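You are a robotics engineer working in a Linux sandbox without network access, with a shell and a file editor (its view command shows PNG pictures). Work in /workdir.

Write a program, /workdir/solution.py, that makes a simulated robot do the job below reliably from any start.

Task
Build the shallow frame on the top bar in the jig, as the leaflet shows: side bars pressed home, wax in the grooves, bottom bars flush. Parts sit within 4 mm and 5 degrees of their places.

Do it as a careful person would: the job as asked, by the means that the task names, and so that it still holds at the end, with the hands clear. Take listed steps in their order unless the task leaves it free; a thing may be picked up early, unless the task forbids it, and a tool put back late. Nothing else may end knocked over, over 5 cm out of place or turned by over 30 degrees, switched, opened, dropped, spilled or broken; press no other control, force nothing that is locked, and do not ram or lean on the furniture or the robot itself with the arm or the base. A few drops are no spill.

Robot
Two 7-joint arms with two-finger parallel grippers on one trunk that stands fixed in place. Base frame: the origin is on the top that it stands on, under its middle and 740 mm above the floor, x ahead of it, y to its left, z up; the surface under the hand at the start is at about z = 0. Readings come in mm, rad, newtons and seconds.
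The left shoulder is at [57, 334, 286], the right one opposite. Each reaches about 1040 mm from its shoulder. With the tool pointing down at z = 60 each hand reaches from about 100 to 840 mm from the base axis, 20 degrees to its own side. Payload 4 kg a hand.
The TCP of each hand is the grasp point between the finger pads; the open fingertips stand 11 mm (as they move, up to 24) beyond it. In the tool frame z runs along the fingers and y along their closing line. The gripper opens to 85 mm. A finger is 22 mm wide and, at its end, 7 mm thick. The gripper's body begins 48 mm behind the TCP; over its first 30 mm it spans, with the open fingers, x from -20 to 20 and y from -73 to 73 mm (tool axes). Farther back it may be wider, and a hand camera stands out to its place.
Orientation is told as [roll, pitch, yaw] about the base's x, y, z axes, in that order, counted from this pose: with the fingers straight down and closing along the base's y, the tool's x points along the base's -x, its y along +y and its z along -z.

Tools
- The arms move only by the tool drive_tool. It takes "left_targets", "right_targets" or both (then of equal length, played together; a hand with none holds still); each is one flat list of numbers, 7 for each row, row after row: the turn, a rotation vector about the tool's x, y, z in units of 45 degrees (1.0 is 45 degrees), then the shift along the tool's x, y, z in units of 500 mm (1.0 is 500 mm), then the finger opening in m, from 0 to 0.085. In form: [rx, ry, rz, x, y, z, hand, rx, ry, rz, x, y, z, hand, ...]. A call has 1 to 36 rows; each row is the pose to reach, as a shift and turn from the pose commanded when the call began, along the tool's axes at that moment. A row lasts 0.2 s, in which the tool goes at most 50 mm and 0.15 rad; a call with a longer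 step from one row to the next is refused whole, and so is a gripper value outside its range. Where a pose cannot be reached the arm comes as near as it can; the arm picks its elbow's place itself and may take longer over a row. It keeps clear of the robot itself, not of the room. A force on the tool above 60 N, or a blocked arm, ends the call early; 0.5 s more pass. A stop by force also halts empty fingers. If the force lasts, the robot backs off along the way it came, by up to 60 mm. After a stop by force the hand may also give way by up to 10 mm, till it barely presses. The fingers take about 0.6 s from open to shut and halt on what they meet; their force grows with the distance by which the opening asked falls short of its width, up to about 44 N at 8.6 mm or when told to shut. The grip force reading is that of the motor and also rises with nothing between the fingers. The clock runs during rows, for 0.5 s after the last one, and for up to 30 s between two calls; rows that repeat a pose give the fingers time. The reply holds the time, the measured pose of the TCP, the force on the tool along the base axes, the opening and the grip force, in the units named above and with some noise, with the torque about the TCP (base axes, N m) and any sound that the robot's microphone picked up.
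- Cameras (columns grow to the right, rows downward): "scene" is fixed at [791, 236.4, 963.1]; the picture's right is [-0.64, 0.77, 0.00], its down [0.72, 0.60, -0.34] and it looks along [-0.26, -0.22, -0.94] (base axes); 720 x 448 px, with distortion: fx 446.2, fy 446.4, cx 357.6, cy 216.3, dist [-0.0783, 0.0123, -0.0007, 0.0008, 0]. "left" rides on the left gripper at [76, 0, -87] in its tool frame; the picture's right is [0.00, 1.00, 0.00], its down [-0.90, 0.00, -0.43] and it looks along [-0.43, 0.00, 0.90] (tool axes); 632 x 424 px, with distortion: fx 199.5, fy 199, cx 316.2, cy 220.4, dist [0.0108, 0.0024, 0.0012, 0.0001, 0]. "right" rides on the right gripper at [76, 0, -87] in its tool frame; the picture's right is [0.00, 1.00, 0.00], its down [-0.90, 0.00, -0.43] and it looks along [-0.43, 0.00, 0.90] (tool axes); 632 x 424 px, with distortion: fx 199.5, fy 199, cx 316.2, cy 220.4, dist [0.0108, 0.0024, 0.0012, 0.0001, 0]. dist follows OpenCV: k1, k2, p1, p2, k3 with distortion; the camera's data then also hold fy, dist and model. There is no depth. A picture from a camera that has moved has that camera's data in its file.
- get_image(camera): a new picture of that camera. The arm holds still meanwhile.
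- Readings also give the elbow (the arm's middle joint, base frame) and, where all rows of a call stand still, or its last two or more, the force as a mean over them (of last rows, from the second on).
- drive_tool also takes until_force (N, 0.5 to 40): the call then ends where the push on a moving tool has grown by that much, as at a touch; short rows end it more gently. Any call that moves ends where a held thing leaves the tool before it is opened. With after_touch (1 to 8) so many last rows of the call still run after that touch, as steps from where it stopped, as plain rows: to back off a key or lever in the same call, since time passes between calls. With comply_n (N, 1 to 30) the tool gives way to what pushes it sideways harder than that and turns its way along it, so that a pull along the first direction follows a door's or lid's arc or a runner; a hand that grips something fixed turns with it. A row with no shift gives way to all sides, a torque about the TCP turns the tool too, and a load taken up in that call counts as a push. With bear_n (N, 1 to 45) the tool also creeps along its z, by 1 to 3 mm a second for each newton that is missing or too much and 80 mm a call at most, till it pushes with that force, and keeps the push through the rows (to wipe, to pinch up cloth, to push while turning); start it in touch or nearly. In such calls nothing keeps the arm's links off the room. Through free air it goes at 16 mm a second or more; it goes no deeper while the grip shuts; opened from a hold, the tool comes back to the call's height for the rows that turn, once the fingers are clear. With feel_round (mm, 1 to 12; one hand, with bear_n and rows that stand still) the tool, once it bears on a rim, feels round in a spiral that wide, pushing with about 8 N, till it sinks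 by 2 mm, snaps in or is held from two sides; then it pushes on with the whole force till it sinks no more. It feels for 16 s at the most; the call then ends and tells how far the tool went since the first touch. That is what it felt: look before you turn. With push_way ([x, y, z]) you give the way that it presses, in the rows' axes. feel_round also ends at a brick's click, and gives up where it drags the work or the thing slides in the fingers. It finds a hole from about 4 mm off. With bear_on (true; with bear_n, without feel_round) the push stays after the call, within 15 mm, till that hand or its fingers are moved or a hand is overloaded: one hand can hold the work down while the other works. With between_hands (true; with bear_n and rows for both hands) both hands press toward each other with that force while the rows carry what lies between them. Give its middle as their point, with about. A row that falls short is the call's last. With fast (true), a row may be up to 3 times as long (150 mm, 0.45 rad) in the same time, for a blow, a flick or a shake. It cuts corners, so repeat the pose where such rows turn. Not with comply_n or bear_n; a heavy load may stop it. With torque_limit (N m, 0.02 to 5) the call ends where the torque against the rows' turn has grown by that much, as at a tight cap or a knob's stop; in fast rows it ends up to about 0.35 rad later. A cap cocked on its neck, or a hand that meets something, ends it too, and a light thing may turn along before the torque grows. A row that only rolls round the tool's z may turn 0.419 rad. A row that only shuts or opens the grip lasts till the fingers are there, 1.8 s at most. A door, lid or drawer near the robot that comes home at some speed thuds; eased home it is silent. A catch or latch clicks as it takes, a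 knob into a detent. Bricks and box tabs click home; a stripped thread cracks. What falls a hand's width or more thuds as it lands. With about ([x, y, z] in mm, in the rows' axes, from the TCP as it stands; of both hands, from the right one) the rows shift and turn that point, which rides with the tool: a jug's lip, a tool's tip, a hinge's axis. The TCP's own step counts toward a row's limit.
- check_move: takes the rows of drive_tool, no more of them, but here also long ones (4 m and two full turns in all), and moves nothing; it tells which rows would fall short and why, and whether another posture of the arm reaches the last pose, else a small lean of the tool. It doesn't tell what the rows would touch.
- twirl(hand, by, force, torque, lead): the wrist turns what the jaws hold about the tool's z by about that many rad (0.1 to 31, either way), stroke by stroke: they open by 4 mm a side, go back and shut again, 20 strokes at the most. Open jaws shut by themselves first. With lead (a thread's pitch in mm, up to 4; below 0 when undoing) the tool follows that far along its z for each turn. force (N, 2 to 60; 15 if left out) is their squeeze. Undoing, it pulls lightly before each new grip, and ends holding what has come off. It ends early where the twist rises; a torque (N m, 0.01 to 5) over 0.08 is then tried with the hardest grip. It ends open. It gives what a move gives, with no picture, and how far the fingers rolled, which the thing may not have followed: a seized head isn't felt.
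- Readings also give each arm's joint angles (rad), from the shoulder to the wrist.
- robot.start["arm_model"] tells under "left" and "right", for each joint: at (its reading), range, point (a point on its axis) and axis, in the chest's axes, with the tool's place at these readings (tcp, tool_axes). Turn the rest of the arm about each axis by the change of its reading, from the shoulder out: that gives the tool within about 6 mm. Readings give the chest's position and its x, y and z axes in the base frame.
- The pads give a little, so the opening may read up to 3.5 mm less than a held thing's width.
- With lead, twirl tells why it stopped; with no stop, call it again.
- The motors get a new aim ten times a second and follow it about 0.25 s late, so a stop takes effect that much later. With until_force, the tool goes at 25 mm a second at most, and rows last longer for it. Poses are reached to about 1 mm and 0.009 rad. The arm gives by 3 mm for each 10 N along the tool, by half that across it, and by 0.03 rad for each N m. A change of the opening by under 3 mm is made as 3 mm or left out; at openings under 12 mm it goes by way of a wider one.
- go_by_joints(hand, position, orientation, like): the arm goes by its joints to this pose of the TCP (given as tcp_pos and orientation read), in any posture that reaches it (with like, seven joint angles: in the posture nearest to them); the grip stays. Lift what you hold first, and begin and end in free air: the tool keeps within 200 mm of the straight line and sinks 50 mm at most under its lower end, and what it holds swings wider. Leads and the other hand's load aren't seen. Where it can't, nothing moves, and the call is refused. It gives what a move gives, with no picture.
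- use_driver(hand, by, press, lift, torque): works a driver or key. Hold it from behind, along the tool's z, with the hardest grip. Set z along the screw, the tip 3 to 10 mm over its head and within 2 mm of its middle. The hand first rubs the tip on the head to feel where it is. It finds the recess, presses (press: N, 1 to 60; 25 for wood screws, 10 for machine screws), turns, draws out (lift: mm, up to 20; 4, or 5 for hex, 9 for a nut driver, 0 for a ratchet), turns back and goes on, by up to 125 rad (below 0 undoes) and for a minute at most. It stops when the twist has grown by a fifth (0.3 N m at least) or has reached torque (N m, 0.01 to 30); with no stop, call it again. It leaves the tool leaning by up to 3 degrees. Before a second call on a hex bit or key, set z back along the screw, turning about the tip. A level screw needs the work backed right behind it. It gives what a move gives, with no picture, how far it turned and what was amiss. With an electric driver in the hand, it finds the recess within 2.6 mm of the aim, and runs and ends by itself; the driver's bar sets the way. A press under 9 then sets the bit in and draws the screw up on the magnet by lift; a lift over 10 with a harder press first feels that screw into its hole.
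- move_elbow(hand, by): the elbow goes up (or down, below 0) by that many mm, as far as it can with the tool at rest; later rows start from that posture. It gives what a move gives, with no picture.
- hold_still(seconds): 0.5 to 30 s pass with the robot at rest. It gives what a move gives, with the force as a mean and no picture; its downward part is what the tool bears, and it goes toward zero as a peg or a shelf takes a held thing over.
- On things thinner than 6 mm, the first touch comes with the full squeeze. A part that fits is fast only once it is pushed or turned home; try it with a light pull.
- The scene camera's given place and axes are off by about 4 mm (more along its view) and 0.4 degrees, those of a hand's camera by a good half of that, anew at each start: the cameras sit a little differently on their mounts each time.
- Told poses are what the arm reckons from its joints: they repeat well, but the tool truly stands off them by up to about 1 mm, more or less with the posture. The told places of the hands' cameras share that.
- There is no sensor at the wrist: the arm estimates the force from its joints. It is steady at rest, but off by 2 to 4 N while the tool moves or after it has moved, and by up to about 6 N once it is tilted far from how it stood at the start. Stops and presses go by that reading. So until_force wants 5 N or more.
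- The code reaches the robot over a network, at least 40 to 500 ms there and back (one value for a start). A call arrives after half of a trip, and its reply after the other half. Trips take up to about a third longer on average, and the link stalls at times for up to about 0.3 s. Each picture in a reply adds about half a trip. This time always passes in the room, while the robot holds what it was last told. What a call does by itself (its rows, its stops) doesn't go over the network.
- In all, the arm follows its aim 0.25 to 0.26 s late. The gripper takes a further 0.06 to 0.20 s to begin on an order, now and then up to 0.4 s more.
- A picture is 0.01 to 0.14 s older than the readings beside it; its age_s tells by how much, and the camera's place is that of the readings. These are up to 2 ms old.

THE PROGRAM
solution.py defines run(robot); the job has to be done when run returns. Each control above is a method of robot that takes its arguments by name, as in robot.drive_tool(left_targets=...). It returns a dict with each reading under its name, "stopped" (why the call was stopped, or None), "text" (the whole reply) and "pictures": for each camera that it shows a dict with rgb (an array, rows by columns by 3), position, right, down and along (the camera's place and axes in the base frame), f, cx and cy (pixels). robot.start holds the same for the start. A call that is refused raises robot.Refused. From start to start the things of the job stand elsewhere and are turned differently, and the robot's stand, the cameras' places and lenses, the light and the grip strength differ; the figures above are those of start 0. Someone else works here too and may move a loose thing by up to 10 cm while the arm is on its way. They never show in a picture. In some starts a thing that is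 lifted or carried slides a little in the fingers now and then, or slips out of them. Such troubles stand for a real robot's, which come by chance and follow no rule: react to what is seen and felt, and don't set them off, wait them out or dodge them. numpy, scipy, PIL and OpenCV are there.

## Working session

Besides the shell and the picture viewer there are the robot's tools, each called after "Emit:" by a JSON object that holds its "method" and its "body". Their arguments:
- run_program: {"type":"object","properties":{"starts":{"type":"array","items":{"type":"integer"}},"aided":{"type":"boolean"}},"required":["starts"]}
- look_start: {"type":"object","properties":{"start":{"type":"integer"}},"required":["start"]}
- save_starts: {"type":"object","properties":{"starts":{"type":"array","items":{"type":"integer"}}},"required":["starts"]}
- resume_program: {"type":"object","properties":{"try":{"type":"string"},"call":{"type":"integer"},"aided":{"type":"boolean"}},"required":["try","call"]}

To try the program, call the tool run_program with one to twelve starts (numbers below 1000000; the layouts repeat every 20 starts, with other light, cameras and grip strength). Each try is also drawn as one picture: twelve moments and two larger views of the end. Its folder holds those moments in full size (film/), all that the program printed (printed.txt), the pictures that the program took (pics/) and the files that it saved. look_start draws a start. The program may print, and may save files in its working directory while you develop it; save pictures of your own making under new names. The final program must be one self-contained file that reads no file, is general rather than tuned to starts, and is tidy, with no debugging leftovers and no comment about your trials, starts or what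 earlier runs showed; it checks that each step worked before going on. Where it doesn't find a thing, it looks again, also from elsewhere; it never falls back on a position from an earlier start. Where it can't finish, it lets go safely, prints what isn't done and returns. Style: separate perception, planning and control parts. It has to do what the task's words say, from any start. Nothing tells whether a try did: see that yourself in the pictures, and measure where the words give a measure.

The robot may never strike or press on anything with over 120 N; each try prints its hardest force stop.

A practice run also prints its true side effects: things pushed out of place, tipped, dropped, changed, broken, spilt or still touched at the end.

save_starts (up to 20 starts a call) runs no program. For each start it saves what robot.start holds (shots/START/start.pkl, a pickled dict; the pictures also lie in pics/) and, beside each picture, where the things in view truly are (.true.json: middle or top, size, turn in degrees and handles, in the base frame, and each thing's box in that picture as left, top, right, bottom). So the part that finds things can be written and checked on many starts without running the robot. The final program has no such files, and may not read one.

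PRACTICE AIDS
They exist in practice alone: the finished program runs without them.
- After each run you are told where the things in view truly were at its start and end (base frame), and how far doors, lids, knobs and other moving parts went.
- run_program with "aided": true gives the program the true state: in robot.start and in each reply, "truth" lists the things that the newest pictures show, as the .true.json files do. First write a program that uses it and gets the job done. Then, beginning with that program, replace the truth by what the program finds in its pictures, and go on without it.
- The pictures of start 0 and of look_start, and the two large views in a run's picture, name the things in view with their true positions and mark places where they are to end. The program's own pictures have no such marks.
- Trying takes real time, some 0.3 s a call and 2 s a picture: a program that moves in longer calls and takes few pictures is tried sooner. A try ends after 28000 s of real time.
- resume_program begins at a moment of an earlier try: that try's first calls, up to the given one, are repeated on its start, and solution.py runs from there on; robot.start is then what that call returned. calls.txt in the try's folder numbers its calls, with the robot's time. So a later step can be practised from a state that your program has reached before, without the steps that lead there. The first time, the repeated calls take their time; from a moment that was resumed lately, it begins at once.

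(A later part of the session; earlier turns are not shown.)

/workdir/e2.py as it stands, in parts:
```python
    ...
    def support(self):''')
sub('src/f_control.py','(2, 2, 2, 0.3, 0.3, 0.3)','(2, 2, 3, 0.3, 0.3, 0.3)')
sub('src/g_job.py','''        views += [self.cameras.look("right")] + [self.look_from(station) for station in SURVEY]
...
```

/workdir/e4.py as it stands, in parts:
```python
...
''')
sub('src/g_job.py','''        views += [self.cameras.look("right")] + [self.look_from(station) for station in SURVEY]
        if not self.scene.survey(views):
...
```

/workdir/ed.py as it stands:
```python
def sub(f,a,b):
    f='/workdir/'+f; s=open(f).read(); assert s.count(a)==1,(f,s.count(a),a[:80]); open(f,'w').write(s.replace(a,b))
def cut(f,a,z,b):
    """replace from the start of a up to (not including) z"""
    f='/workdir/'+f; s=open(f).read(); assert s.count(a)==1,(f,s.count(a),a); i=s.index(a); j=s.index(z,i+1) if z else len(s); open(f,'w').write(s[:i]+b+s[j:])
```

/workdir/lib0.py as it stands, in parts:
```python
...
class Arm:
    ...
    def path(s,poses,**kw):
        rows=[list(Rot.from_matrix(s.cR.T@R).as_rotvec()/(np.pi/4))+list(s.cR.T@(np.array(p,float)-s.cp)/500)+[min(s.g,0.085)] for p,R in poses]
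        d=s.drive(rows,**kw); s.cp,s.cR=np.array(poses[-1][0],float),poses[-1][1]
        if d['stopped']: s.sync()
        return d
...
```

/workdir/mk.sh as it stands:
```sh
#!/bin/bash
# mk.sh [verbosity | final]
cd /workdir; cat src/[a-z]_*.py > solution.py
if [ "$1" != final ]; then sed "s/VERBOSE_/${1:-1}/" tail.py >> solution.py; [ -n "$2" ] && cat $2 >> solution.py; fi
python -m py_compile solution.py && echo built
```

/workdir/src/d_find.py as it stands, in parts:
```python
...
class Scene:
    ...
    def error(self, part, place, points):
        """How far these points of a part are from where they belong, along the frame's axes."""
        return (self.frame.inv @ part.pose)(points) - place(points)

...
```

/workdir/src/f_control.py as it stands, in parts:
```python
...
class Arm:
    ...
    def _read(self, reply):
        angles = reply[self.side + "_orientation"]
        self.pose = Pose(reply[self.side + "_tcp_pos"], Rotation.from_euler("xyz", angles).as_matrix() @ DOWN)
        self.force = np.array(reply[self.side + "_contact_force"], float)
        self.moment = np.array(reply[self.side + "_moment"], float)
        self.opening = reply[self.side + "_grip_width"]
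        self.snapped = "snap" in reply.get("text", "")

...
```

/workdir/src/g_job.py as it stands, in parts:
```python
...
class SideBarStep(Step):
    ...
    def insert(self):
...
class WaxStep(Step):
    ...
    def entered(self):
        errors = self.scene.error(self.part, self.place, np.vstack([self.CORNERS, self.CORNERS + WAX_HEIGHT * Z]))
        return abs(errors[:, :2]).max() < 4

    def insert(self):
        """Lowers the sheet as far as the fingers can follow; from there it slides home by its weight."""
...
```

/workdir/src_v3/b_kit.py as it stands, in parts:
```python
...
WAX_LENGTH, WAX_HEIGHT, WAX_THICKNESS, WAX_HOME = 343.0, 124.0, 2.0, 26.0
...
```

```bash
cd /workdir && cat > e6.py <<'EOF'
import sys; sys.path.insert(0,'/workdir')
from ed import *
sub('src/g_job.py','''        errors = self.scene.error(self.part, self.place, np.vstack([self.CORNERS, self.CORNERS + WAX_HEIGHT * Z]))
        return abs(errors[:, :2]).max() < 4
''','''        """The grooves hide the sheet's ends, so its place along the frame is only roughly known."""
        errors = self.scene.error(self.part, self.place, np.vstack([self.CORNERS, self.CORNERS + WAX_HEIGHT * Z]))
        return (abs(errors) < (15, 4, WAX_HEIGHT - 8)).all() and np.ptp(errors[:, 2]) < 8
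''')
EOF
python e6.py; for s in 141 147 148 151; do echo == $s; awk '/home -> True/ {w=1} w' runs/036_start$s/log.txt | grep -A9 "locate_held ->" | grep -v "measure_held" | cut -c1-215; done
```

```text
== 141
179#120 locate_held -> True bottom bar sup 0.99 centre [561.8  90.9 179.9] rel [-18.9  59.6 179.8] [0.34, -0.07, -0.04] | [561.0, 91.0, 180.0] y180.0 t0 z[176.0, 184.0]
182#121     drive_tool [580.7, 25.9, 193.0] [-0.3  0.2  0. ] f [0.2, 1.7, -0.5] m [-0.12, 0.08, 0.13] w 7.9  [581.0, 26.0, 171.0] y-180.0 t0 z[167.0, 176.0]
185#122     drive_tool [579.8, 25.6, 175.3] [-0.2  0.2  0. ] f [-0.1, 1.5, -1.4] m [-0.04, -0.01, 0.04] w 7.9  [580.0, 26.0, 154.0] y-180.0 t0 z[150.0, 158.0]
186#123     drive_tool [579.9, 25.6, 175.5] [-0.3  0.2  0. ] f [0.0, 1.5, -1.2] m [-0.05, 0.0, 0.04] w 13.7  
187#124     drive_tool [580.8, 25.7, 205.5] [-0.3  0.2  0.1] f [-0.1, 1.8, -0.4] m [-0.23, -0.04, -0.1] w 13.7  
189#125     drive_tool [541.2, 31.7, 309.2] [0.  0.2 0. ] f [0.7, 1.9, 0.1] m [-0.22, 0.01, -0.04] w 13.7  
189#127 locate_frame -> True [ 0.3 -0.4 -0. ] [-0.1, 0.04, -0.02] sup [0.81]
189#127 locate -> True bottom bar sup 0.99 centre [580.6  25.4 150.1] rel [  0.   -6.4 150.1] [1.48, -0.02, -0.08] | [580.0, 26.0, 150.0] y-180.0 t0 z[146.0, 154.0]
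189#127 finish ->  bottom bar sup 0.99 centre [580.6  25.4 150.1] rel [  0.   -6.4 150.1] [1.48, -0.02, -0.08] | [580.0, 26.0, 150.0] y-180.0 t0 z[146.0, 154.0]
--
229#151 locate_held -> True bottom bar sup 0.99 centre [560.6  91.2 177.6] rel [-20.1  59.7 177.6] [0.19, -0.38, -0.02] | [560.0, 91.0, 178.0] y180.0 t0 z[172.0, 183.0]
231#152     drive_tool [581.2, 37.7, 196.3] [-0.2  0.1 -0.1] f [-0.3, 0.7, -2.5] m [-0.05, -0.21, -0.04] w 7.9  [580.0, 37.0, 173.0] y180.0 t0 z[168.0, 177.0]
232#153     drive_tool [581.1, 38.3, 197.0] [-0.3  0.3  0.2] f [-0.1, 0.5, -2.6] m [0.02, -0.06, -0.03] w 7.9  [580.0, 38.0, 173.0] y-180.0 t0 z[169.0, 177.0]
234#154     drive_tool [580.7, 37.6, 196.6] [-0.1  0.   0.2] f [-0.2, -0.2, -2.0] m [0.19, -0.06, -0.04] w 7.9  [580.0, 38.0, 172.0] y-180.0 t0 z[168.0, 177.0]
236#155     drive_tool [581.2, 37.5, 195.8] [-0.3  0.   0.2] f [-0.3, 0.6, -1.2] m [0.07, 0.05, 0.04] w 7.9  [580.0, 37.0, 172.0] y-180.0 t0 z[167.0, 177.0]
238#156     drive_tool [580.7, 37.2, 181.9] [-0.3  0.1  0.2] f [-0.6, -0.2, 0.0] m [0.13, -0.02, -0.03] w 7.9 TOUCH [580.0, 37.0, 158.0] y-180.0 t0 z[154.0, 162.0]
239#157     drive_tool [580.6, 37.1, 181.8] [-0.3  0.1  0.2] f [-0.6, -0.3, -0.5] m [0.13, -0.1, -0.04] w 13.7  
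240#158     drive_tool [581.0, 37.7, 212.7] [-0.3  0.   0.2] f [0.5, 1.7, -1.4] m [-0.13, -0.03, -0.05] w 13.7  
241#159     drive_tool [540.2, 31.9, 310.2] [-0.1  0.1  0.1] f [-0.1, -0.5, -2.2] m [0.15, -0.03, -0.18] w 13.7  
--
293#192 locate_held -> True bottom bar sup 0.98 centre [561.5  90.8 180.3] rel [-19.1  59.4 180.2] [0.03, 0.12, -0.17] | [561.0, 91.0, 180.0] y180.0 t1 z[176.0, 185.0]
296#193     drive_tool [579.8, 37.6, 195.3] [-0.2 -0.1 -0.2] f [0.6, 0.8, -2.1] m [-0.13, 0.04, -0.01] w 7.9  [580.0, 38.0, 174.0] y180.0 t1 z[170.0, 178.0]
298#194     drive_tool [580.3, 37.9, 193.8] [-0.2 -0.1 -0.1] f [1.4, 1.3, -0.9] m [-0.25, 0.21, 0.03] w 7.9  [580.0, 38.0, 173.0] y180.0 t1 z[169.0, 177.0]
300#195     drive_tool [580.4, 37.4, 179.2] [-0.2 -0.1 -0.1] f [1.0, 1.6, -1.1] m [-0.19, 0.09, 0.0] w 7.9  [580.0, 37.0, 158.0] y180.0 t1 z[154.0, 162.0]
302#196     drive_tool [580.3, 37.1, 179.4] [-0.2 -0.1 -0.1] f [1.0, 1.6, -1.1] m [-0.19, 0.09, 0.01] w 13.7  
302#197     drive_tool [580.0, 37.3, 209.8] [-0.2 -0.1 -0.2] f [1.0, 0.8, -2.6] m [-0.14, 0.08, -0.06] w 13.7  
304#198     drive_tool [539.7, 31.7, 310.8] [-0.2 -0.2 -0.2] f [1.1, 2.2, -0.9] m [-0.3, 0.15, -0.08] w 13.7  
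304#200 locate_frame -> True [ 0.3 -0.6 -0.1] [-0.2, 0.04, -0.07] sup [0.82]
304#200 locate -> True bottom bar sup 0.93 centre [581.2  37.5 153.8] rel [  0.7   5.7 153.9] [1.58, -1.13, -0.13] | [580.0, 37.0, 154.0] y180.0 t1 z[146.0, 162.0]
== 147
179#107 locate_held -> True bottom bar sup 0.96 centre [561.9  90.2 178.1] rel [-19.4  59.  178.3] [0.25, -0.08, -0.24] | [561.0, 91.0, 179.0] y180.0 t0 z[175.0, 183.0]
182#108     drive_tool [580.3, 26.5, 196.5] [-0.2  0.  -0.2] f [0.9, -1.5, 0.8] m [0.09, 0.23, 0.01] w 8.1  [580.0, 27.0, 174.0] y180.0 t0 z[170.0, 178.0]
184#109     drive_tool [579.6, 25.6, 196.4] [-0.4  0.   0.2] f [1.6, -0.5, -0.2] m [-0.07, 0.35, 0.07] w 8.1  [579.0, 26.0, 174.0] y-180.0 t0 z[170.0, 178.0]
185#110     drive_tool [580.4, 25.9, 196.0] [-0.3  0.1  0.1] f [1.7, -2.5, -0.3] m [0.12, 0.3, 0.02] w 8.1  [580.0, 26.0, 173.0] y-180.0 t0 z[169.0, 178.0]
187#111     drive_tool [580.3, 25.6, 175.9] [-0.3  0.1  0.1] f [1.1, -2.1, 1.4] m [0.28, 0.18, 0.1] w 8.1  [580.0, 26.0, 153.0] y-180.0 t0 z[149.0, 157.0]
188#112     drive_tool [580.3, 25.6, 176.0] [-0.3  0.1  0.1] f [1.2, -2.2, 1.3] m [0.29, 0.21, 0.14] w 14.1  
190#113     drive_tool [579.9, 26.0, 205.8] [-0.3  0.   0.1] f [1.4, -2.1, -1.8] m [0.12, 0.28, 0.02] w 14.1  
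191#114     drive_tool [540.1, 31.6, 311.7] [-0.2 -0.1  0.1] f [0.2, -1.0, 1.8] m [0.14, -0.04, -0.07] w 14.1  
191#116 locate_frame -> True [ 0.7 -0.1 -0.2] [-0.26, 0.01, -0.0] sup [0.78]
--
229#140 locate_held -> True bottom bar sup 0.98 centre [560.8  90.5 179. ] rel [-20.5  59.3 179.3] [0.49, 0.09, 0.08] | [560.0, 91.0, 180.0] y180.0 t0 z[176.0, 184.0]
232#141     drive_tool [580.7, 37.7, 195.3] [-0.3 -0.3 -0.1] f [0.8, 1.9, 0.1] m [-0.4, 0.19, -0.01] w 8.1  [580.0, 38.0, 173.0] y180.0 t0 z[168.0, 178.0]
234#142     drive_tool [580.4, 37.3, 179.5] [-0.4 -0.4 -0.2] f [0.4, -0.6, 0.7] m [-0.04, 0.13, 0.15] w 8.1  [580.0, 37.0, 157.0] y180.0 t1 z[152.0, 162.0]
235#143     drive_tool [580.4, 37.2, 179.5] [-0.4 -0.4 -0.2] f [0.8, -0.9, 0.5] m [-0.03, 0.19, 0.17] w 14.1  
236#144     drive_tool [580.4, 37.9, 209.7] [-0.4 -0.4 -0.2] f [-0.8, -1.8, 0.0] m [0.2, -0.01, -0.1] w 14.1  
238#145     drive_tool [539.8, 30.4, 311.3] [-0.3 -0.1 -0.2] f [0.4, -1.3, 0.1] m [0.15, 0.21, -0.02] w 14.1  
238#147 locate_frame -> True [ 0.6 -0.1 -0.2] [-0.23, 0.0, -0.0] sup [0.81]
238#147 locate -> True bottom bar sup 0.86 centre [581.   37.  153.5] rel [ -0.2   5.7 153.7] [1.2, -1.21, -0.17] | [580.0, 37.0, 154.0] y180.0 t1 z[146.0, 162.0]
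242#148     drive_tool [723.5, 38.1, 196.9] [ -0.2 -20.   -0.1] f [1.2, -0.4, 0.7] m [-0.06, 0.21, 0.1] w 24.1  
== 148
152#106 locate_held -> True bottom bar sup 0.98 centre [559.1  91.2 181. ] rel [-20.4  59.1 181. ] [0.78, -0.04, -0.09] | [560.0, 92.0, 180.0] y180.0 t0 z[176.0, 185.0]
154#107     drive_tool [579.6, 26.4, 192.1] [-0.7  0.  -0.1] f [-0.4, -0.8, -1.0] m [0.06, -0.02, 0.06] w 7.9  [580.0, 26.0, 171.0] y180.0 t1 z[167.0, 176.0]
155#108     drive_tool [579.2, 26.8, 192.5] [-0.6 -0.1  0.3] f [0.2, -1.2, -0.1] m [0.13, -0.01, 0.1] w 7.9  [580.0, 27.0, 172.0] y-180.0 t1 z[167.0, 176.0]
156#109     drive_tool [579.4, 26.9, 192.9] [-0.6  0.   0.3] f [-0.2, -1.2, -0.3] m [0.04, -0.15, 0.12] w 7.9  [580.0, 27.0, 172.0] y-180.0 t1 z[168.0, 177.0]
157#110     drive_tool [579.4, 27.0, 192.3] [-0.6  0.1  0.2] f [-1.0, -1.2, -1.3] m [0.17, -0.26, 0.1] w 7.9  [580.0, 27.0, 172.0] y-180.0 t1 z[168.0, 176.0]
159#111     drive_tool [579.6, 27.2, 176.0] [-0.6 -0.2  0.2] f [-0.3, -2.0, 2.7] m [0.24, -0.11, 0.05] w 7.9  [580.0, 27.0, 155.0] y-180.0 t1 z[148.0, 162.0]
160#112     drive_tool [579.4, 27.1, 174.9] [-0.4  0.3  0.2] f [-0.1, -1.2, 1.5] m [0.18, 0.01, 0.11] w 13.9  
161#113     drive_tool [579.6, 27.6, 205.3] [-0.5  0.3  0.2] f [-1.5, -1.4, -0.2] m [0.2, -0.27, -0.01] w 13.9  
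162#114     drive_tool [538.4, 31.7, 311.0] [-0.2 -0.2 -0.3] f [-0.9, -0.1, -1.8] m [0.13, -0.25, 0.08] w 13.9  
--
208#148 locate_held -> True bottom bar sup 0.98 centre [559.   91.6 179.9] rel [-20.6  60.  179.8] [0.43, 0.05, 0.06] | [560.0, 92.0, 179.0] y180.0 t0 z[175.0, 184.0]
210#149 >> heard: thud | stopped in row 2 (left hand): the held thing left the tool; the commanded pose is now the measured one
210#149     drive_tool [578.5, 38.6, 193.5] [-0.2  0.  -0.1] f [-1.4, -1.1, -0.7] m [0.12, -0.23, 0.03] w 0.0 TOUCH [581.0, 26.0, 150.0] y180.0 t0 z[146.0, 154.0]
210#149 FAIL a part slipped from the fingers
211#150    landed [([581.0, 26.0, 150.0], 180.0, 0, [146.0, 154.0]), ([565.0, 70.0, 18.0], 180.0, 90, [14.0, 22.0])]
211#150     drive_tool [578.5, 38.7, 193.6] [-0.2 -0.1  0. ] f [-1.3, -1.4, -0.7] m [0.23, -0.24, 0.04] w 13.9  
213#151     drive_tool [578.9, 38.6, 299.0] [-0.2 -0.1  0. ] f [-1.5, -1.8, -0.4] m [0.23, -0.27, 0.1] w 13.9  
215#152     drive_tool [559.5, 162.9, 339.1] [-0.4 -0.3  0. ] f [-0.9, -0.8, 0.7] m [0.19, -0.31, 0.15] w 0.0  
218#153     drive_tool [559.8, 161.4, 339.9] [  0.1   0.  -90. ] f [-0.6, -1.0, -0.7] m [0.1, 0.0, 0.02] w 0.0  
--
263#189 locate_held -> True bottom bar sup 0.98 centre [559.   91.9 179.3] rel [-20.6  60.3 179.2] [0.32, -0.09, 0.17] | [560.0, 92.0, 179.0] y-180.0 t90 z[175.0, 183.0]
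265#190     drive_tool [579.8, 38.2, 192.5] [-0.1  0.   0.1] f [-1.9, 0.0, -0.6] m [-0.16, -0.28, 0.11] w 7.9  [580.0, 38.0, 171.0] y-180.0 t90 z[167.0, 175.0]
267#191     drive_tool [579.5, 37.9, 193.4] [-0.3 -0.2  0.1] f [-0.7, -0.5, -0.3] m [-0.06, -0.14, 0.13] w 7.9  [580.0, 38.0, 172.0] y-180.0 t90 z[167.0, 176.0]
268#192     drive_tool [579.8, 38.2, 193.1] [-0.3 -0.2  0.1] f [-1.4, 0.1, -0.4] m [-0.16, -0.28, 0.11] w 7.9  [580.0, 38.0, 172.0] y-180.0 t90 z[167.0, 176.0]
269#193     drive_tool [579.9, 38.2, 193.3] [-0.4 -0.1  0.1] f [-1.8, 1.5, -0.1] m [-0.31, -0.32, 0.11] w 7.9  [580.0, 38.0, 172.0] y-180.0 t90 z[167.0, 176.0]
271#194     drive_tool [580.3, 37.9, 179.2] [-0.4  0.   0.1] f [-1.0, -0.3, 1.6] m [-0.03, -0.1, 0.04] w 7.9  [580.0, 38.0, 158.0] y-180.0 t90 z[153.0, 162.0]
272#195     drive_tool [580.3, 38.0, 179.1] [-0.4  0.1  0.2] f [-1.1, -0.2, 1.1] m [-0.05, -0.22, 0.01] w 13.9  
273#196     drive_tool [580.2, 37.8, 209.1] [-0.4  0.   0.1] f [-0.6, -2.2, -1.2] m [0.13, -0.04, 0.02] w 13.9  
274#197     drive_tool [538.7, 31.6, 309.9] [ 0.  -0.3 -0.3] f [-1.2, -1.3, -0.1] m [0.11, -0.22, 0.07] w 13.9  
== 151
231#138 locate_held -> True bottom bar sup 0.98 centre [559.3  93.3 179.5] rel [-19.4  60.1 179.8] [0.81, 0.36, 0.38] | [560.0, 92.0, 180.0] y180.0 t0 z[176.0, 184.0]
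234#139     drive_tool [577.6, 26.9, 193.7] [-0.4 -0.4 -0.4] f [-2.3, 0.1, -2.2] m [-0.2, -0.27, 0.03] w 7.9  [579.0, 27.0, 172.0] y180.0 t1 z[166.0, 177.0]
236#140     drive_tool [578.4, 27.4, 176.4] [-0.5 -0.1 -0.4] f [-1.0, -0.3, 0.7] m [-0.09, 0.14, 0.25] w 7.9  [580.0, 27.0, 154.0] y180.0 t1 z[146.0, 162.0]
238#141     drive_tool [578.5, 27.4, 175.3] [-0.5 -0.1 -0.4] f [-1.1, -0.4, -2.6] m [-0.08, -0.11, 0.2] w 13.9  
239#142     drive_tool [578.1, 26.9, 205.2] [-0.7 -0.2 -0.5] f [0.1, -0.6, -1.3] m [-0.03, 0.05, 0.04] w 13.9  
241#143     drive_tool [539.8, 32.5, 309.4] [ 0.  -0.2  0.1] f [-2.9, 0.0, -0.7] m [-0.05, -0.41, -0.06] w 13.9  
241#145 locate_frame -> True [-0.4 -0.2  0. ] [-0.18, 0.02, -0.1] sup [0.69]
241#145 locate -> True bottom bar sup 0.92 centre [579.1  27.5 154.1] rel [  0.3  -4.9 154.1] [2.72, 1.35, -0.32] | [580.0, 27.0, 154.0] y180.0 t1 z[146.0, 162.0]
246#146     drive_tool [439.1, 25.6, 194.8] [-0.1  0.   0.1] f [-0.4, -0.8, -0.6] m [0.04, -0.02, 0.1] w 24.0  
--
299#177 locate_held -> True bottom bar sup 0.98 centre [559.3  92.8 178.4] rel [-19.4  60.5 178.3] [0.69, 0.1, 0.09] | [560.0, 93.0, 178.0] y-180.0 t0 z[174.0, 183.0]
303#178     drive_tool [579.6, 38.3, 194.6] [-0.3 -0.1  0.1] f [-2.5, -1.5, 0.1] m [0.01, -0.3, -0.09] w 7.9  [580.0, 38.0, 172.0] y-180.0 t0 z[168.0, 177.0]
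305#179     drive_tool [579.4, 38.9, 179.5] [-0.2 -0.1  0.1] f [-2.6, -1.9, -1.9] m [0.18, -0.31, 0.04] w 7.9  [580.0, 38.0, 157.0] y-180.0 t0 z[153.0, 162.0]
306#180     drive_tool [579.3, 38.8, 179.5] [-0.2 -0.1  0.1] f [-2.5, -2.0, -1.8] m [0.18, -0.32, 0.03] w 13.9  
308#181     drive_tool [579.6, 38.8, 208.4] [-0.2 -0.1  0.1] f [-2.5, -0.3, 0.5] m [0.05, -0.25, -0.2] w 13.9  
310#182     drive_tool [539.5, 32.5, 310.5] [ 0.  -0.1  0.1] f [0.6, 0.8, -2.5] m [-0.08, 0.17, -0.16] w 13.9  
310#184 locate_frame -> True [-0.4 -0.2 -0. ] [-0.06, 0.02, -0.05] sup [0.73]
310#184 locate -> True bottom bar sup 0.93 centre [579.1  39.3 149.8] rel [  0.3   7.2 149.9] [0.41, -0.05, 0.04] | [580.0, 38.0, 150.0] y-180.0 t0 z[146.0, 154.0]
310#184 finish ->  bottom bar sup 0.93 centre [579.1  39.3 149.8] rel [  0.3   7.2 149.9] [0.41, -0.05, 0.04] | [580.0, 38.0, 150.0] y-180.0 t0 z[146.0, 154.0]
```

```bash
cd /workdir && ./mk.sh final && awk 'length>120 {print FILENAME": "FNR": "length}' solution.py; python -m pyflakes solution.py 2>&1 | head; python - <<'EOF'
import re,ast,collections
s=open('/workdir/solution.py').read()
t=ast.parse(s)
names=set()
for n in ast.walk(t):
    if isinstance(n,(ast.FunctionDef,ast.ClassDef)): names.add(n.name)
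    if isinstance(n,ast.Name) and isinstance(n.ctx,ast.Store): names.add(n.id)
    if isinstance(n,ast.Attribute) and isinstance(n.ctx,ast.Store): names.add(n.attr)
    if isinstance(n,ast.arg): names.add(n.arg)
c=collections.Counter(re.findall(r'\w+',s))
print([n for n in names if c[n]<2])
EOF
wc solution.py; cp -r src src_v4
```

```text
built
python3.13: No module named pyflakes
['moment', '__matmul__', '__call__']
 1696  9293 82246 solution.py
```

```bash
cd /workdir && python - <<'EOF'
import sys; sys.path.insert(0,'/workdir')
from ed import *
sub('src/f_control.py','''        self.moment = np.array(reply[self.side + "_moment"], float)
''','')
EOF
./mk.sh final && grep -c moment solution.py; cp solution.py final_v4.py
```

```text
built
0
```

Emit:
{"method": "run_program", "body": {"starts": [200,201,202,203,204,205,206,212,214,218]}}

```text
start 200: the program ran to its end; ended at 202 s after 146 calls; force stops 0; side effects: none; picture: runs/037_start200/film.png
truly, at the start (base frame, mm): wax foundation sheet middle [580.0, -37.0, 70.0], turned 180.0 degrees; frame bottom bar middle [623.0, 159.0, 4.0], turned 170.0 degrees; frame bottom bar middle [579.0, 79.0, 18.0], turned -177.0 degrees; frame side bar middle [815.0, -35.0, 78.0], turned -90.0 degrees; frame side bar middle [345.0, -35.0, 78.0], turned -90.0 degrees; leaflet middle [491.0, -237.0, 133.0], turned 177.0 degrees; frame top bar middle [580.0, 32.0, 23.0], turned 180.0 degrees
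truly, at the end (base frame, mm): wax foundation sheet middle [579.0, 32.0, 88.0], turned 180.0 degrees; frame bottom bar middle [580.0, 26.0, 150.0], turned 180.0 degrees; frame bottom bar middle [579.0, 38.0, 150.0], turned 180.0 degrees; frame side bar middle [406.0, 32.0, 84.0], turned 180.0 degrees; frame side bar middle [753.0, 32.0, 84.0], turned 0.0 degrees; leaflet middle [491.0, -237.0, 133.0], turned 177.0 degrees; frame top bar middle [580.0, 32.0, 23.0], turned 180.0 degrees
The frame is built.

start 201: the program ran to its end; ended at 201 s after 150 calls; force stops 0; side effects: none; picture: runs/037_start201/film.png
truly, at the start (base frame, mm): wax foundation sheet middle [580.0, -37.0, 70.0], turned 180.0 degrees; frame bottom bar middle [667.0, 128.0, 16.0], turned 176.0 degrees; frame bottom bar middle [580.0, 77.0, 18.0], turned 180.0 degrees; frame side bar middle [815.0, -35.0, 78.0], turned -90.0 degrees; frame side bar middle [345.0, -35.0, 78.0], turned -90.0 degrees; leaflet middle [521.0, -251.0, 133.0], turned -163.0 degrees; frame top bar middle [580.0, 32.0, 23.0], turned 180.0 degrees
truly, at the end (base frame, mm): wax foundation sheet middle [580.0, 32.0, 88.0], turned -180.0 degrees; frame bottom bar middle [580.0, 26.0, 150.0], turned -180.0 degrees; frame bottom bar middle [581.0, 38.0, 150.0], turned -180.0 degrees; frame side bar middle [407.0, 32.0, 84.0], turned -179.0 degrees; frame side bar middle [754.0, 32.0, 84.0], turned 0.0 degrees; leaflet middle [521.0, -251.0, 133.0], turned -163.0 degrees; frame top bar middle [580.0, 32.0, 23.0], turned -180.0 degrees
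The frame is built.

start 202: the program ran to its end; ended at 212 s after 148 calls; force stops 0; side effects: none; picture: runs/037_start202/film.png
truly, at the start (base frame, mm): wax foundation sheet middle [580.0, -37.0, 70.0], turned 180.0 degrees; frame bottom bar middle [534.0, 153.0, 14.0], turned -164.0 degrees; frame bottom bar middle [582.0, 68.0, 18.0], turned 179.0 degrees; frame side bar middle [815.0, -35.0, 78.0], turned -90.0 degrees; frame side bar middle [345.0, -35.0, 78.0], turned -90.0 degrees; frame top bar middle [580.0, 32.0, 23.0], turned 180.0 degrees; leaflet middle [704.0, -274.0, 133.0], turned -160.0 degrees
truly, at the end (base frame, mm): wax foundation sheet middle [580.0, 32.0, 88.0], turned 180.0 degrees; frame bottom bar middle [581.0, 26.0, 150.0], turned 180.0 degrees; frame bottom bar middle [581.0, 39.0, 150.0], turned 180.0 degrees; frame side bar middle [407.0, 32.0, 84.0], turned -180.0 degrees; frame side bar middle [754.0, 32.0, 84.0], turned 0.0 degrees; frame top bar middle [580.0, 32.0, 23.0], turned 180.0 degrees; leaflet middle [704.0, -274.0, 133.0], turned -160.0 degrees
The frame is built.

start 203: the program ran to its end; ended at 358 s after 233 calls; force stops 0; side effects: none; picture: runs/037_start203/film.png
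truly, at the start (base frame, mm): wax foundation sheet middle [580.0, -37.0, 70.0], turned 180.0 degrees; frame bottom bar middle [556.0, 165.0, 12.0], turned 165.0 degrees; frame bottom bar middle [580.0, 77.0, 18.0], turned 180.0 degrees; frame side bar middle [815.0, -35.0, 78.0], turned -90.0 degrees; frame side bar middle [345.0, -35.0, 78.0], turned -90.0 degrees; leaflet middle [611.0, -259.0, 133.0], turned -172.0 degrees; frame top bar middle [580.0, 32.0, 23.0], turned 180.0 degrees
truly, at the end (base frame, mm): wax foundation sheet middle [580.0, 32.0, 88.0], turned 180.0 degrees; frame bottom bar middle [580.0, 26.0, 150.0], turned -180.0 degrees; frame bottom bar middle [581.0, 38.0, 150.0], turned 180.0 degrees; frame side bar middle [407.0, 32.0, 84.0], turned -180.0 degrees; frame side bar middle [754.0, 32.0, 84.0], turned 0.0 degrees; leaflet middle [611.0, -259.0, 133.0], turned -172.0 degrees; frame top bar middle [580.0, 32.0, 23.0], turned 180.0 degrees
The frame is built.

start 204: the program ran to its end; ended at 190 s after 149 calls; force stops 0; side effects: none; picture: runs/037_start204/film.png
truly, at the start (base frame, mm): wax foundation sheet middle [580.0, -37.0, 70.0], turned 180.0 degrees; frame bottom bar middle [533.0, 152.0, 4.0], turned -173.0 degrees; frame bottom bar middle [580.0, 77.0, 18.0], turned 180.0 degrees; frame side bar middle [815.0, -35.0, 78.0], turned -90.0 degrees; frame side bar middle [345.0, -35.0, 78.0], turned -90.0 degrees; leaflet middle [471.0, -268.0, 133.0], turned -169.0 degrees; frame top bar middle [580.0, 32.0, 23.0], turned 180.0 degrees
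truly, at the end (base frame, mm): wax foundation sheet middle [580.0, 33.0, 88.0], turned -180.0 degrees; frame bottom bar middle [580.0, 26.0, 150.0], turned -180.0 degrees; frame bottom bar middle [580.0, 39.0, 150.0], turned -180.0 degrees; frame side bar middle [406.0, 32.0, 84.0], turned -180.0 degrees; frame side bar middle [753.0, 32.0, 84.0], turned 0.0 degrees; leaflet middle [471.0, -268.0, 133.0], turned -169.0 degrees; frame top bar middle [580.0, 32.0, 23.0], turned -180.0 degrees
The frame is built.

start 205: the program ran to its end; ended at 221 s after 154 calls; force stops 0; side effects: none; picture: runs/037_start205/film.png
truly, at the start (base frame, mm): wax foundation sheet middle [580.0, -37.0, 70.0], turned 180.0 degrees; frame bottom bar middle [563.0, 165.0, 4.0], turned 177.0 degrees; frame bottom bar middle [580.0, 77.0, 18.0], turned 180.0 degrees; frame side bar middle [815.0, -35.0, 78.0], turned -90.0 degrees; frame side bar middle [345.0, -35.0, 78.0], turned -90.0 degrees; leaflet middle [458.0, -255.0, 133.0], turned -179.0 degrees; frame top bar middle [580.0, 32.0, 23.0], turned 180.0 degrees
truly, at the end (base frame, mm): wax foundation sheet middle [581.0, 32.0, 88.0], turned -180.0 degrees; frame bottom bar middle [581.0, 26.0, 150.0], turned -180.0 degrees; frame bottom bar middle [581.0, 38.0, 150.0], turned 180.0 degrees; frame side bar middle [407.0, 32.0, 84.0], turned -180.0 degrees; frame side bar middle [754.0, 32.0, 84.0], turned 0.0 degrees; leaflet middle [458.0, -255.0, 133.0], turned -179.0 degrees; frame top bar middle [580.0, 32.0, 23.0], turned -180.0 degrees
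The frame is built.

start 206: the program ran to its end; ended at 241 s after 186 calls; force stops 0; side effects: none; picture: runs/037_start206/film.png
truly, at the start (base frame, mm): wax foundation sheet middle [580.0, -37.0, 70.0], turned 180.0 degrees; frame bottom bar middle [656.0, 146.0, 4.0], turned 173.0 degrees; frame bottom bar middle [580.0, 77.0, 18.0], turned 180.0 degrees; frame side bar middle [815.0, -35.0, 78.0], turned -90.0 degrees; frame side bar middle [345.0, -35.0, 78.0], turned -90.0 degrees; leaflet middle [637.0, -254.0, 133.0], turned -166.0 degrees; frame top bar middle [580.0, 32.0, 23.0], turned 180.0 degrees
truly, at the end (base frame, mm): wax foundation sheet middle [580.0, 32.0, 88.0], turned 180.0 degrees; frame bottom bar middle [581.0, 26.0, 150.0], turned -180.0 degrees; frame bottom bar middle [580.0, 38.0, 150.0], turned 180.0 degrees; frame side bar middle [406.0, 32.0, 84.0], turned -180.0 degrees; frame side bar middle [753.0, 32.0, 84.0], turned 0.0 degrees; leaflet middle [637.0, -254.0, 133.0], turned -166.0 degrees; frame top bar middle [580.0, 32.0, 23.0], turned 180.0 degrees
The frame is built.

start 212: the program ran to its end; ended at 177 s after 145 calls; force stops 0; side effects: none; picture: runs/037_start212/film.png
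truly, at the start (base frame, mm): wax foundation sheet middle [480.0, -37.0, 70.0], turned 180.0 degrees; frame bottom bar middle [452.0, 164.0, 4.0], turned 171.0 degrees; frame bottom bar middle [480.0, 77.0, 18.0], turned 180.0 degrees; frame side bar middle [715.0, -35.0, 78.0], turned -90.0 degrees; frame side bar middle [245.0, -35.0, 78.0], turned -90.0 degrees; leaflet middle [418.0, -263.0, 133.0], turned 159.0 degrees; frame top bar middle [480.0, 32.0, 23.0], turned 180.0 degrees
truly, at the end (base frame, mm): wax foundation sheet middle [481.0, 32.0, 88.0], turned -180.0 degrees; frame bottom bar middle [481.0, 26.0, 150.0], turned -180.0 degrees; frame bottom bar middle [480.0, 38.0, 150.0], turned -180.0 degrees; frame side bar middle [307.0, 32.0, 84.0], turned -179.0 degrees; frame side bar middle [654.0, 32.0, 84.0], turned 0.0 degrees; leaflet middle [418.0, -263.0, 133.0], turned 159.0 degrees; frame top bar middle [480.0, 32.0, 23.0], turned -180.0 degrees
The frame is built.

start 214: the program ran to its end; ended at 220 s after 148 calls; force stops 0; side effects: none; picture: runs/037_start214/film.png
truly, at the start (base frame, mm): wax foundation sheet middle [480.0, -37.0, 70.0], turned 180.0 degrees; frame bottom bar middle [521.0, 159.0, 4.0], turned 170.0 degrees; frame bottom bar middle [480.0, 74.0, 18.0], turned 180.0 degrees; frame side bar middle [715.0, -35.0, 78.0], turned -90.0 degrees; frame side bar middle [245.0, -35.0, 78.0], turned -90.0 degrees; leaflet middle [506.0, -256.0, 133.0], turned 179.0 degrees; frame top bar middle [480.0, 32.0, 23.0], turned 180.0 degrees
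truly, at the end (base frame, mm): wax foundation sheet middle [480.0, 32.0, 88.0], turned -180.0 degrees; frame bottom bar middle [480.0, 26.0, 150.0], turned -180.0 degrees; frame bottom bar middle [479.0, 38.0, 150.0], turned 180.0 degrees; frame side bar middle [307.0, 32.0, 84.0], turned -180.0 degrees; frame side bar middle [654.0, 32.0, 84.0], turned 0.0 degrees; leaflet middle [506.0, -256.0, 133.0], turned 179.0 degrees; frame top bar middle [480.0, 32.0, 23.0], turned -180.0 degrees
The frame is built.

start 218: the program ran to its end; ended at 244 s after 148 calls; force stops 0; side effects: none; picture: runs/037_start218/film.png
truly, at the start (base frame, mm): wax foundation sheet middle [530.0, -37.0, 70.0], turned 180.0 degrees; frame bottom bar middle [532.0, 165.0, 4.0], turned 175.0 degrees; frame bottom bar middle [530.0, 77.0, 18.0], turned 180.0 degrees; frame side bar middle [765.0, -35.0, 78.0], turned -90.0 degrees; frame side bar middle [295.0, -35.0, 78.0], turned -90.0 degrees; leaflet middle [475.0, -246.0, 133.0], turned -162.0 degrees; frame top bar middle [530.0, 32.0, 23.0], turned 180.0 degrees
truly, at the end (base frame, mm): wax foundation sheet middle [530.0, 32.0, 88.0], turned -180.0 degrees; frame bottom bar middle [530.0, 25.0, 150.0], turned -180.0 degrees; frame bottom bar middle [529.0, 38.0, 150.0], turned -180.0 degrees; frame side bar middle [356.0, 32.0, 84.0], turned -179.0 degrees; frame side bar middle [703.0, 32.0, 84.0], turned 0.0 degrees; leaflet middle [475.0, -246.0, 133.0], turned -162.0 degrees; frame top bar middle [530.0, 32.0, 23.0], turned -180.0 degrees
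The frame is built.
```

```bash
cd /workdir && cmp solution.py final_v4.py && ls runs/037_start203 && for s in 200 201 202 203 204 205 206 212 214 218; do echo "$s $(grep -vc 'drive_tool$\|get_image$' runs/037_start$s/calls.txt) $(grep -v 'drive_tool$\|get_image$' runs/037_start$s/calls.txt | tr '\n' ';' | cut -c1-300)"; done; head -c 600 runs/037_start203/printed.txt
```

```text
calls.txt
film
film.png
pics
printed.txt
solution.py
200 2 1 0.9 s move_elbow;4 16.3 s go_by_joints;
201 2 1 1.4 s move_elbow;4 15.3 s go_by_joints;
202 2 1 1.3 s move_elbow;4 16.2 s go_by_joints;
203 4 1 1.5 s move_elbow;4 16.2 s go_by_joints;170 261.8 s check_move;208 322.9 s check_move;
204 2 1 1.4 s move_elbow;4 16.1 s go_by_joints;
205 2 1 1.7 s move_elbow;4 16.0 s go_by_joints;
206 2 1 1.4 s move_elbow;4 15.1 s go_by_joints;
212 2 1 1.4 s move_elbow;4 14.8 s go_by_joints;
214 2 1 1.5 s move_elbow;4 15.8 s go_by_joints;
218 2 1 1.5 s move_elbow;4 17.3 s go_by_joints;
The frame is built.
```

View /workdir/runs/037_start203/film.png

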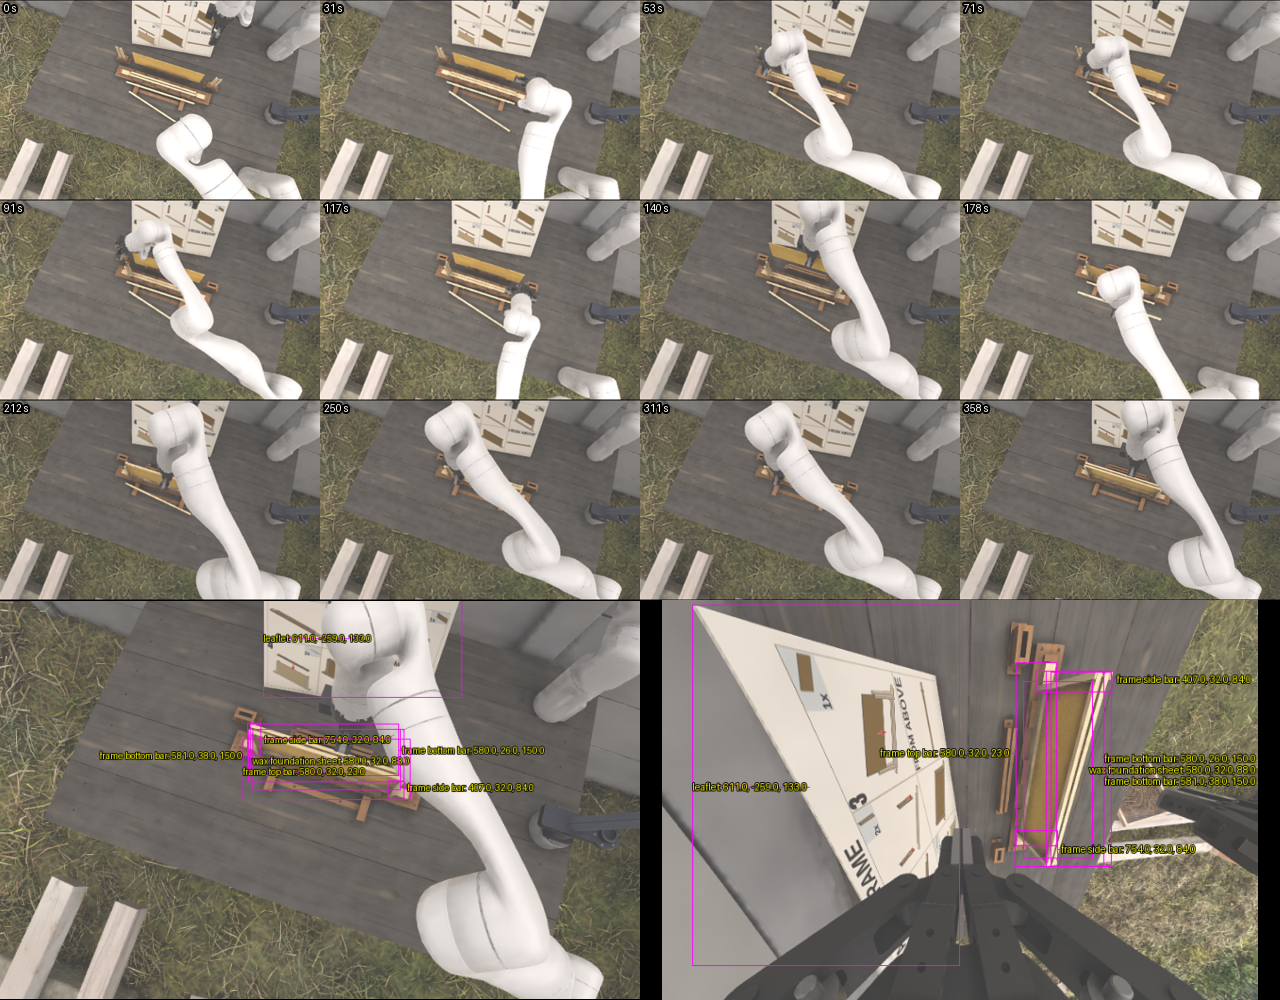

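View /workdir/runs/037_start206/film.png

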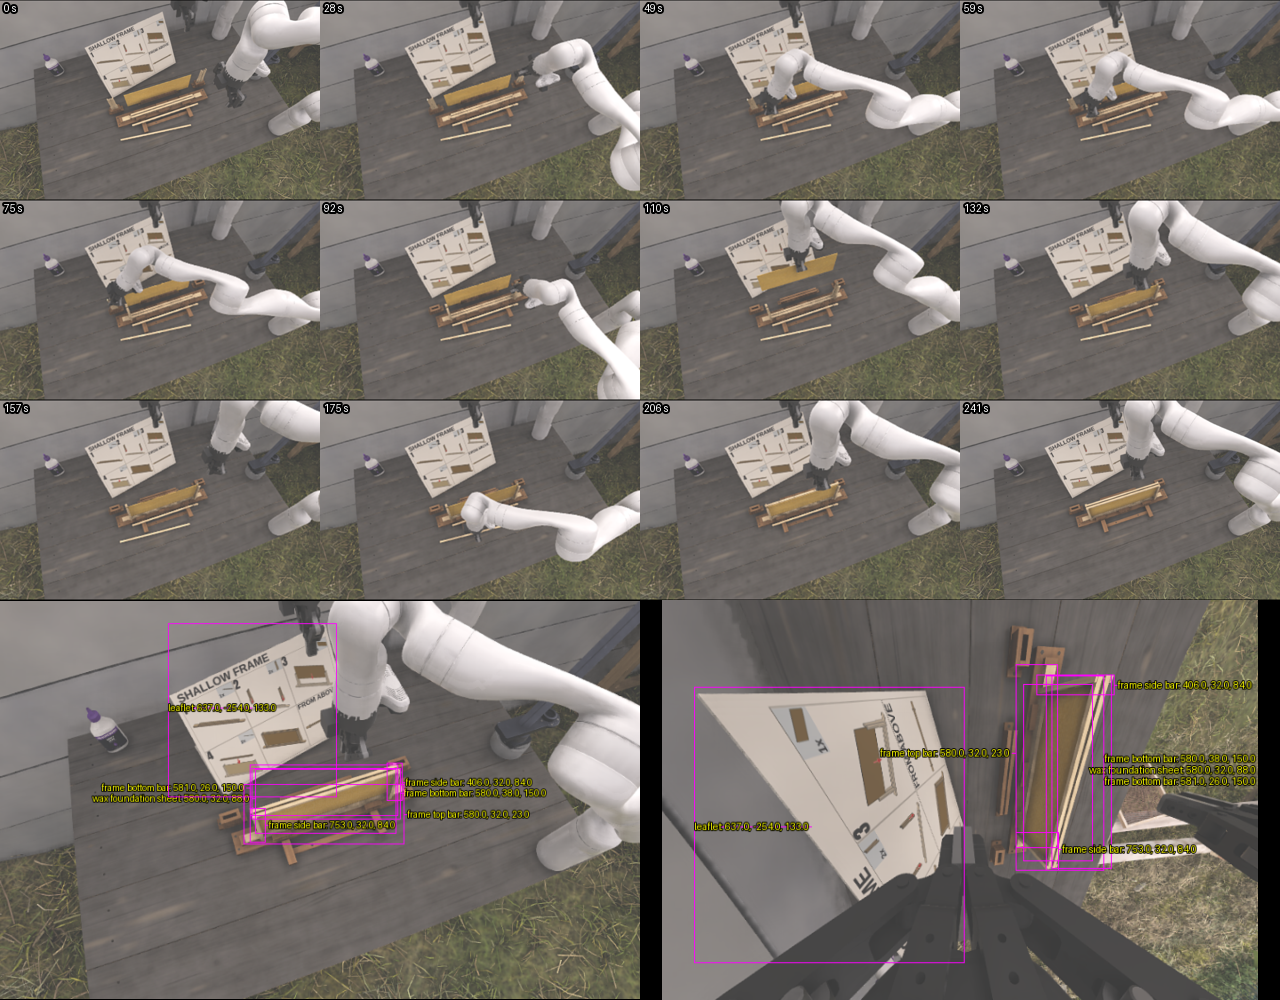

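```bash
cd /workdir && cmp solution.py final_v4.py && echo same && wc -l solution.py && ls runs/037_start203 runs/037_start206 && for s in 203 206; do echo == $s; cat runs/037_start$s/printed.txt | tail -30; ls runs/037_start$s/pics | grep png | tr '\n' ' '; echo; done
```

```text
same
1695 solution.py
runs/037_start203:
calls.txt
film
film.png
pics
printed.txt
solution.py

runs/037_start206:
calls.txt
film
film.png
pics
printed.txt
solution.py
== 203
The frame is built.
000_left.png 000_right.png 000_scene.png 007_left.png 009_right.png 012_left.png 014_left.png 017_left.png 019_left.png 020_right.png 030_left.png 031_right.png 037_left.png 038_right.png 055_left.png 056_right.png 063_left.png 064_right.png 073_left.png 074_right.png 089_left.png 090_right.png 096_left.png 097_right.png 105_left.png 106_right.png 113_left.png 114_right.png 122_left.png 123_right.png 125_left.png 127_left.png 130_left.png 138_left.png 139_right.png 146_left.png 147_right.png 149_left.png 151_left.png 160_left.png 163_left.png 165_left.png 173_left.png 174_right.png 180_left.png 181_right.png 187_left.png 189_left.png 191_left.png 194_left.png 196_left.png 197_right.png 205_left.png 215_left.png 216_right.png 222_left.png 223_right.png 229_left.png 231_left.png 233_left.png 236_left.png 238_left.png 239_right.png 247_left.png 256_left.png 257_right.png 265_left.png 266_right.png 268_left.png 269_right.png 
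== 206
The frame is built.
000_left.png 000_right.png 000_scene.png 007_left.png 009_right.png 012_left.png 014_left.png 017_left.png 019_left.png 020_right.png 029_left.png 030_right.png 048_left.png 049_right.png 056_left.png 057_right.png 066_left.png 067_right.png 079_left.png 080_right.png 086_left.png 087_right.png 096_left.png 097_right.png 105_left.png 106_right.png 113_left.png 114_right.png 116_left.png 119_left.png 121_left.png 135_left.png 138_left.png 140_left.png 142_left.png 144_left.png 145_right.png 148_left.png 150_left.png 152_left.png 160_left.png 161_right.png 169_left.png 170_right.png 178_left.png 179_right.png 181_left.png 184_left.png 193_left.png 195_left.png 197_left.png 205_left.png 206_right.png 212_left.png 213_right.png 215_left.png 216_right.png 
```

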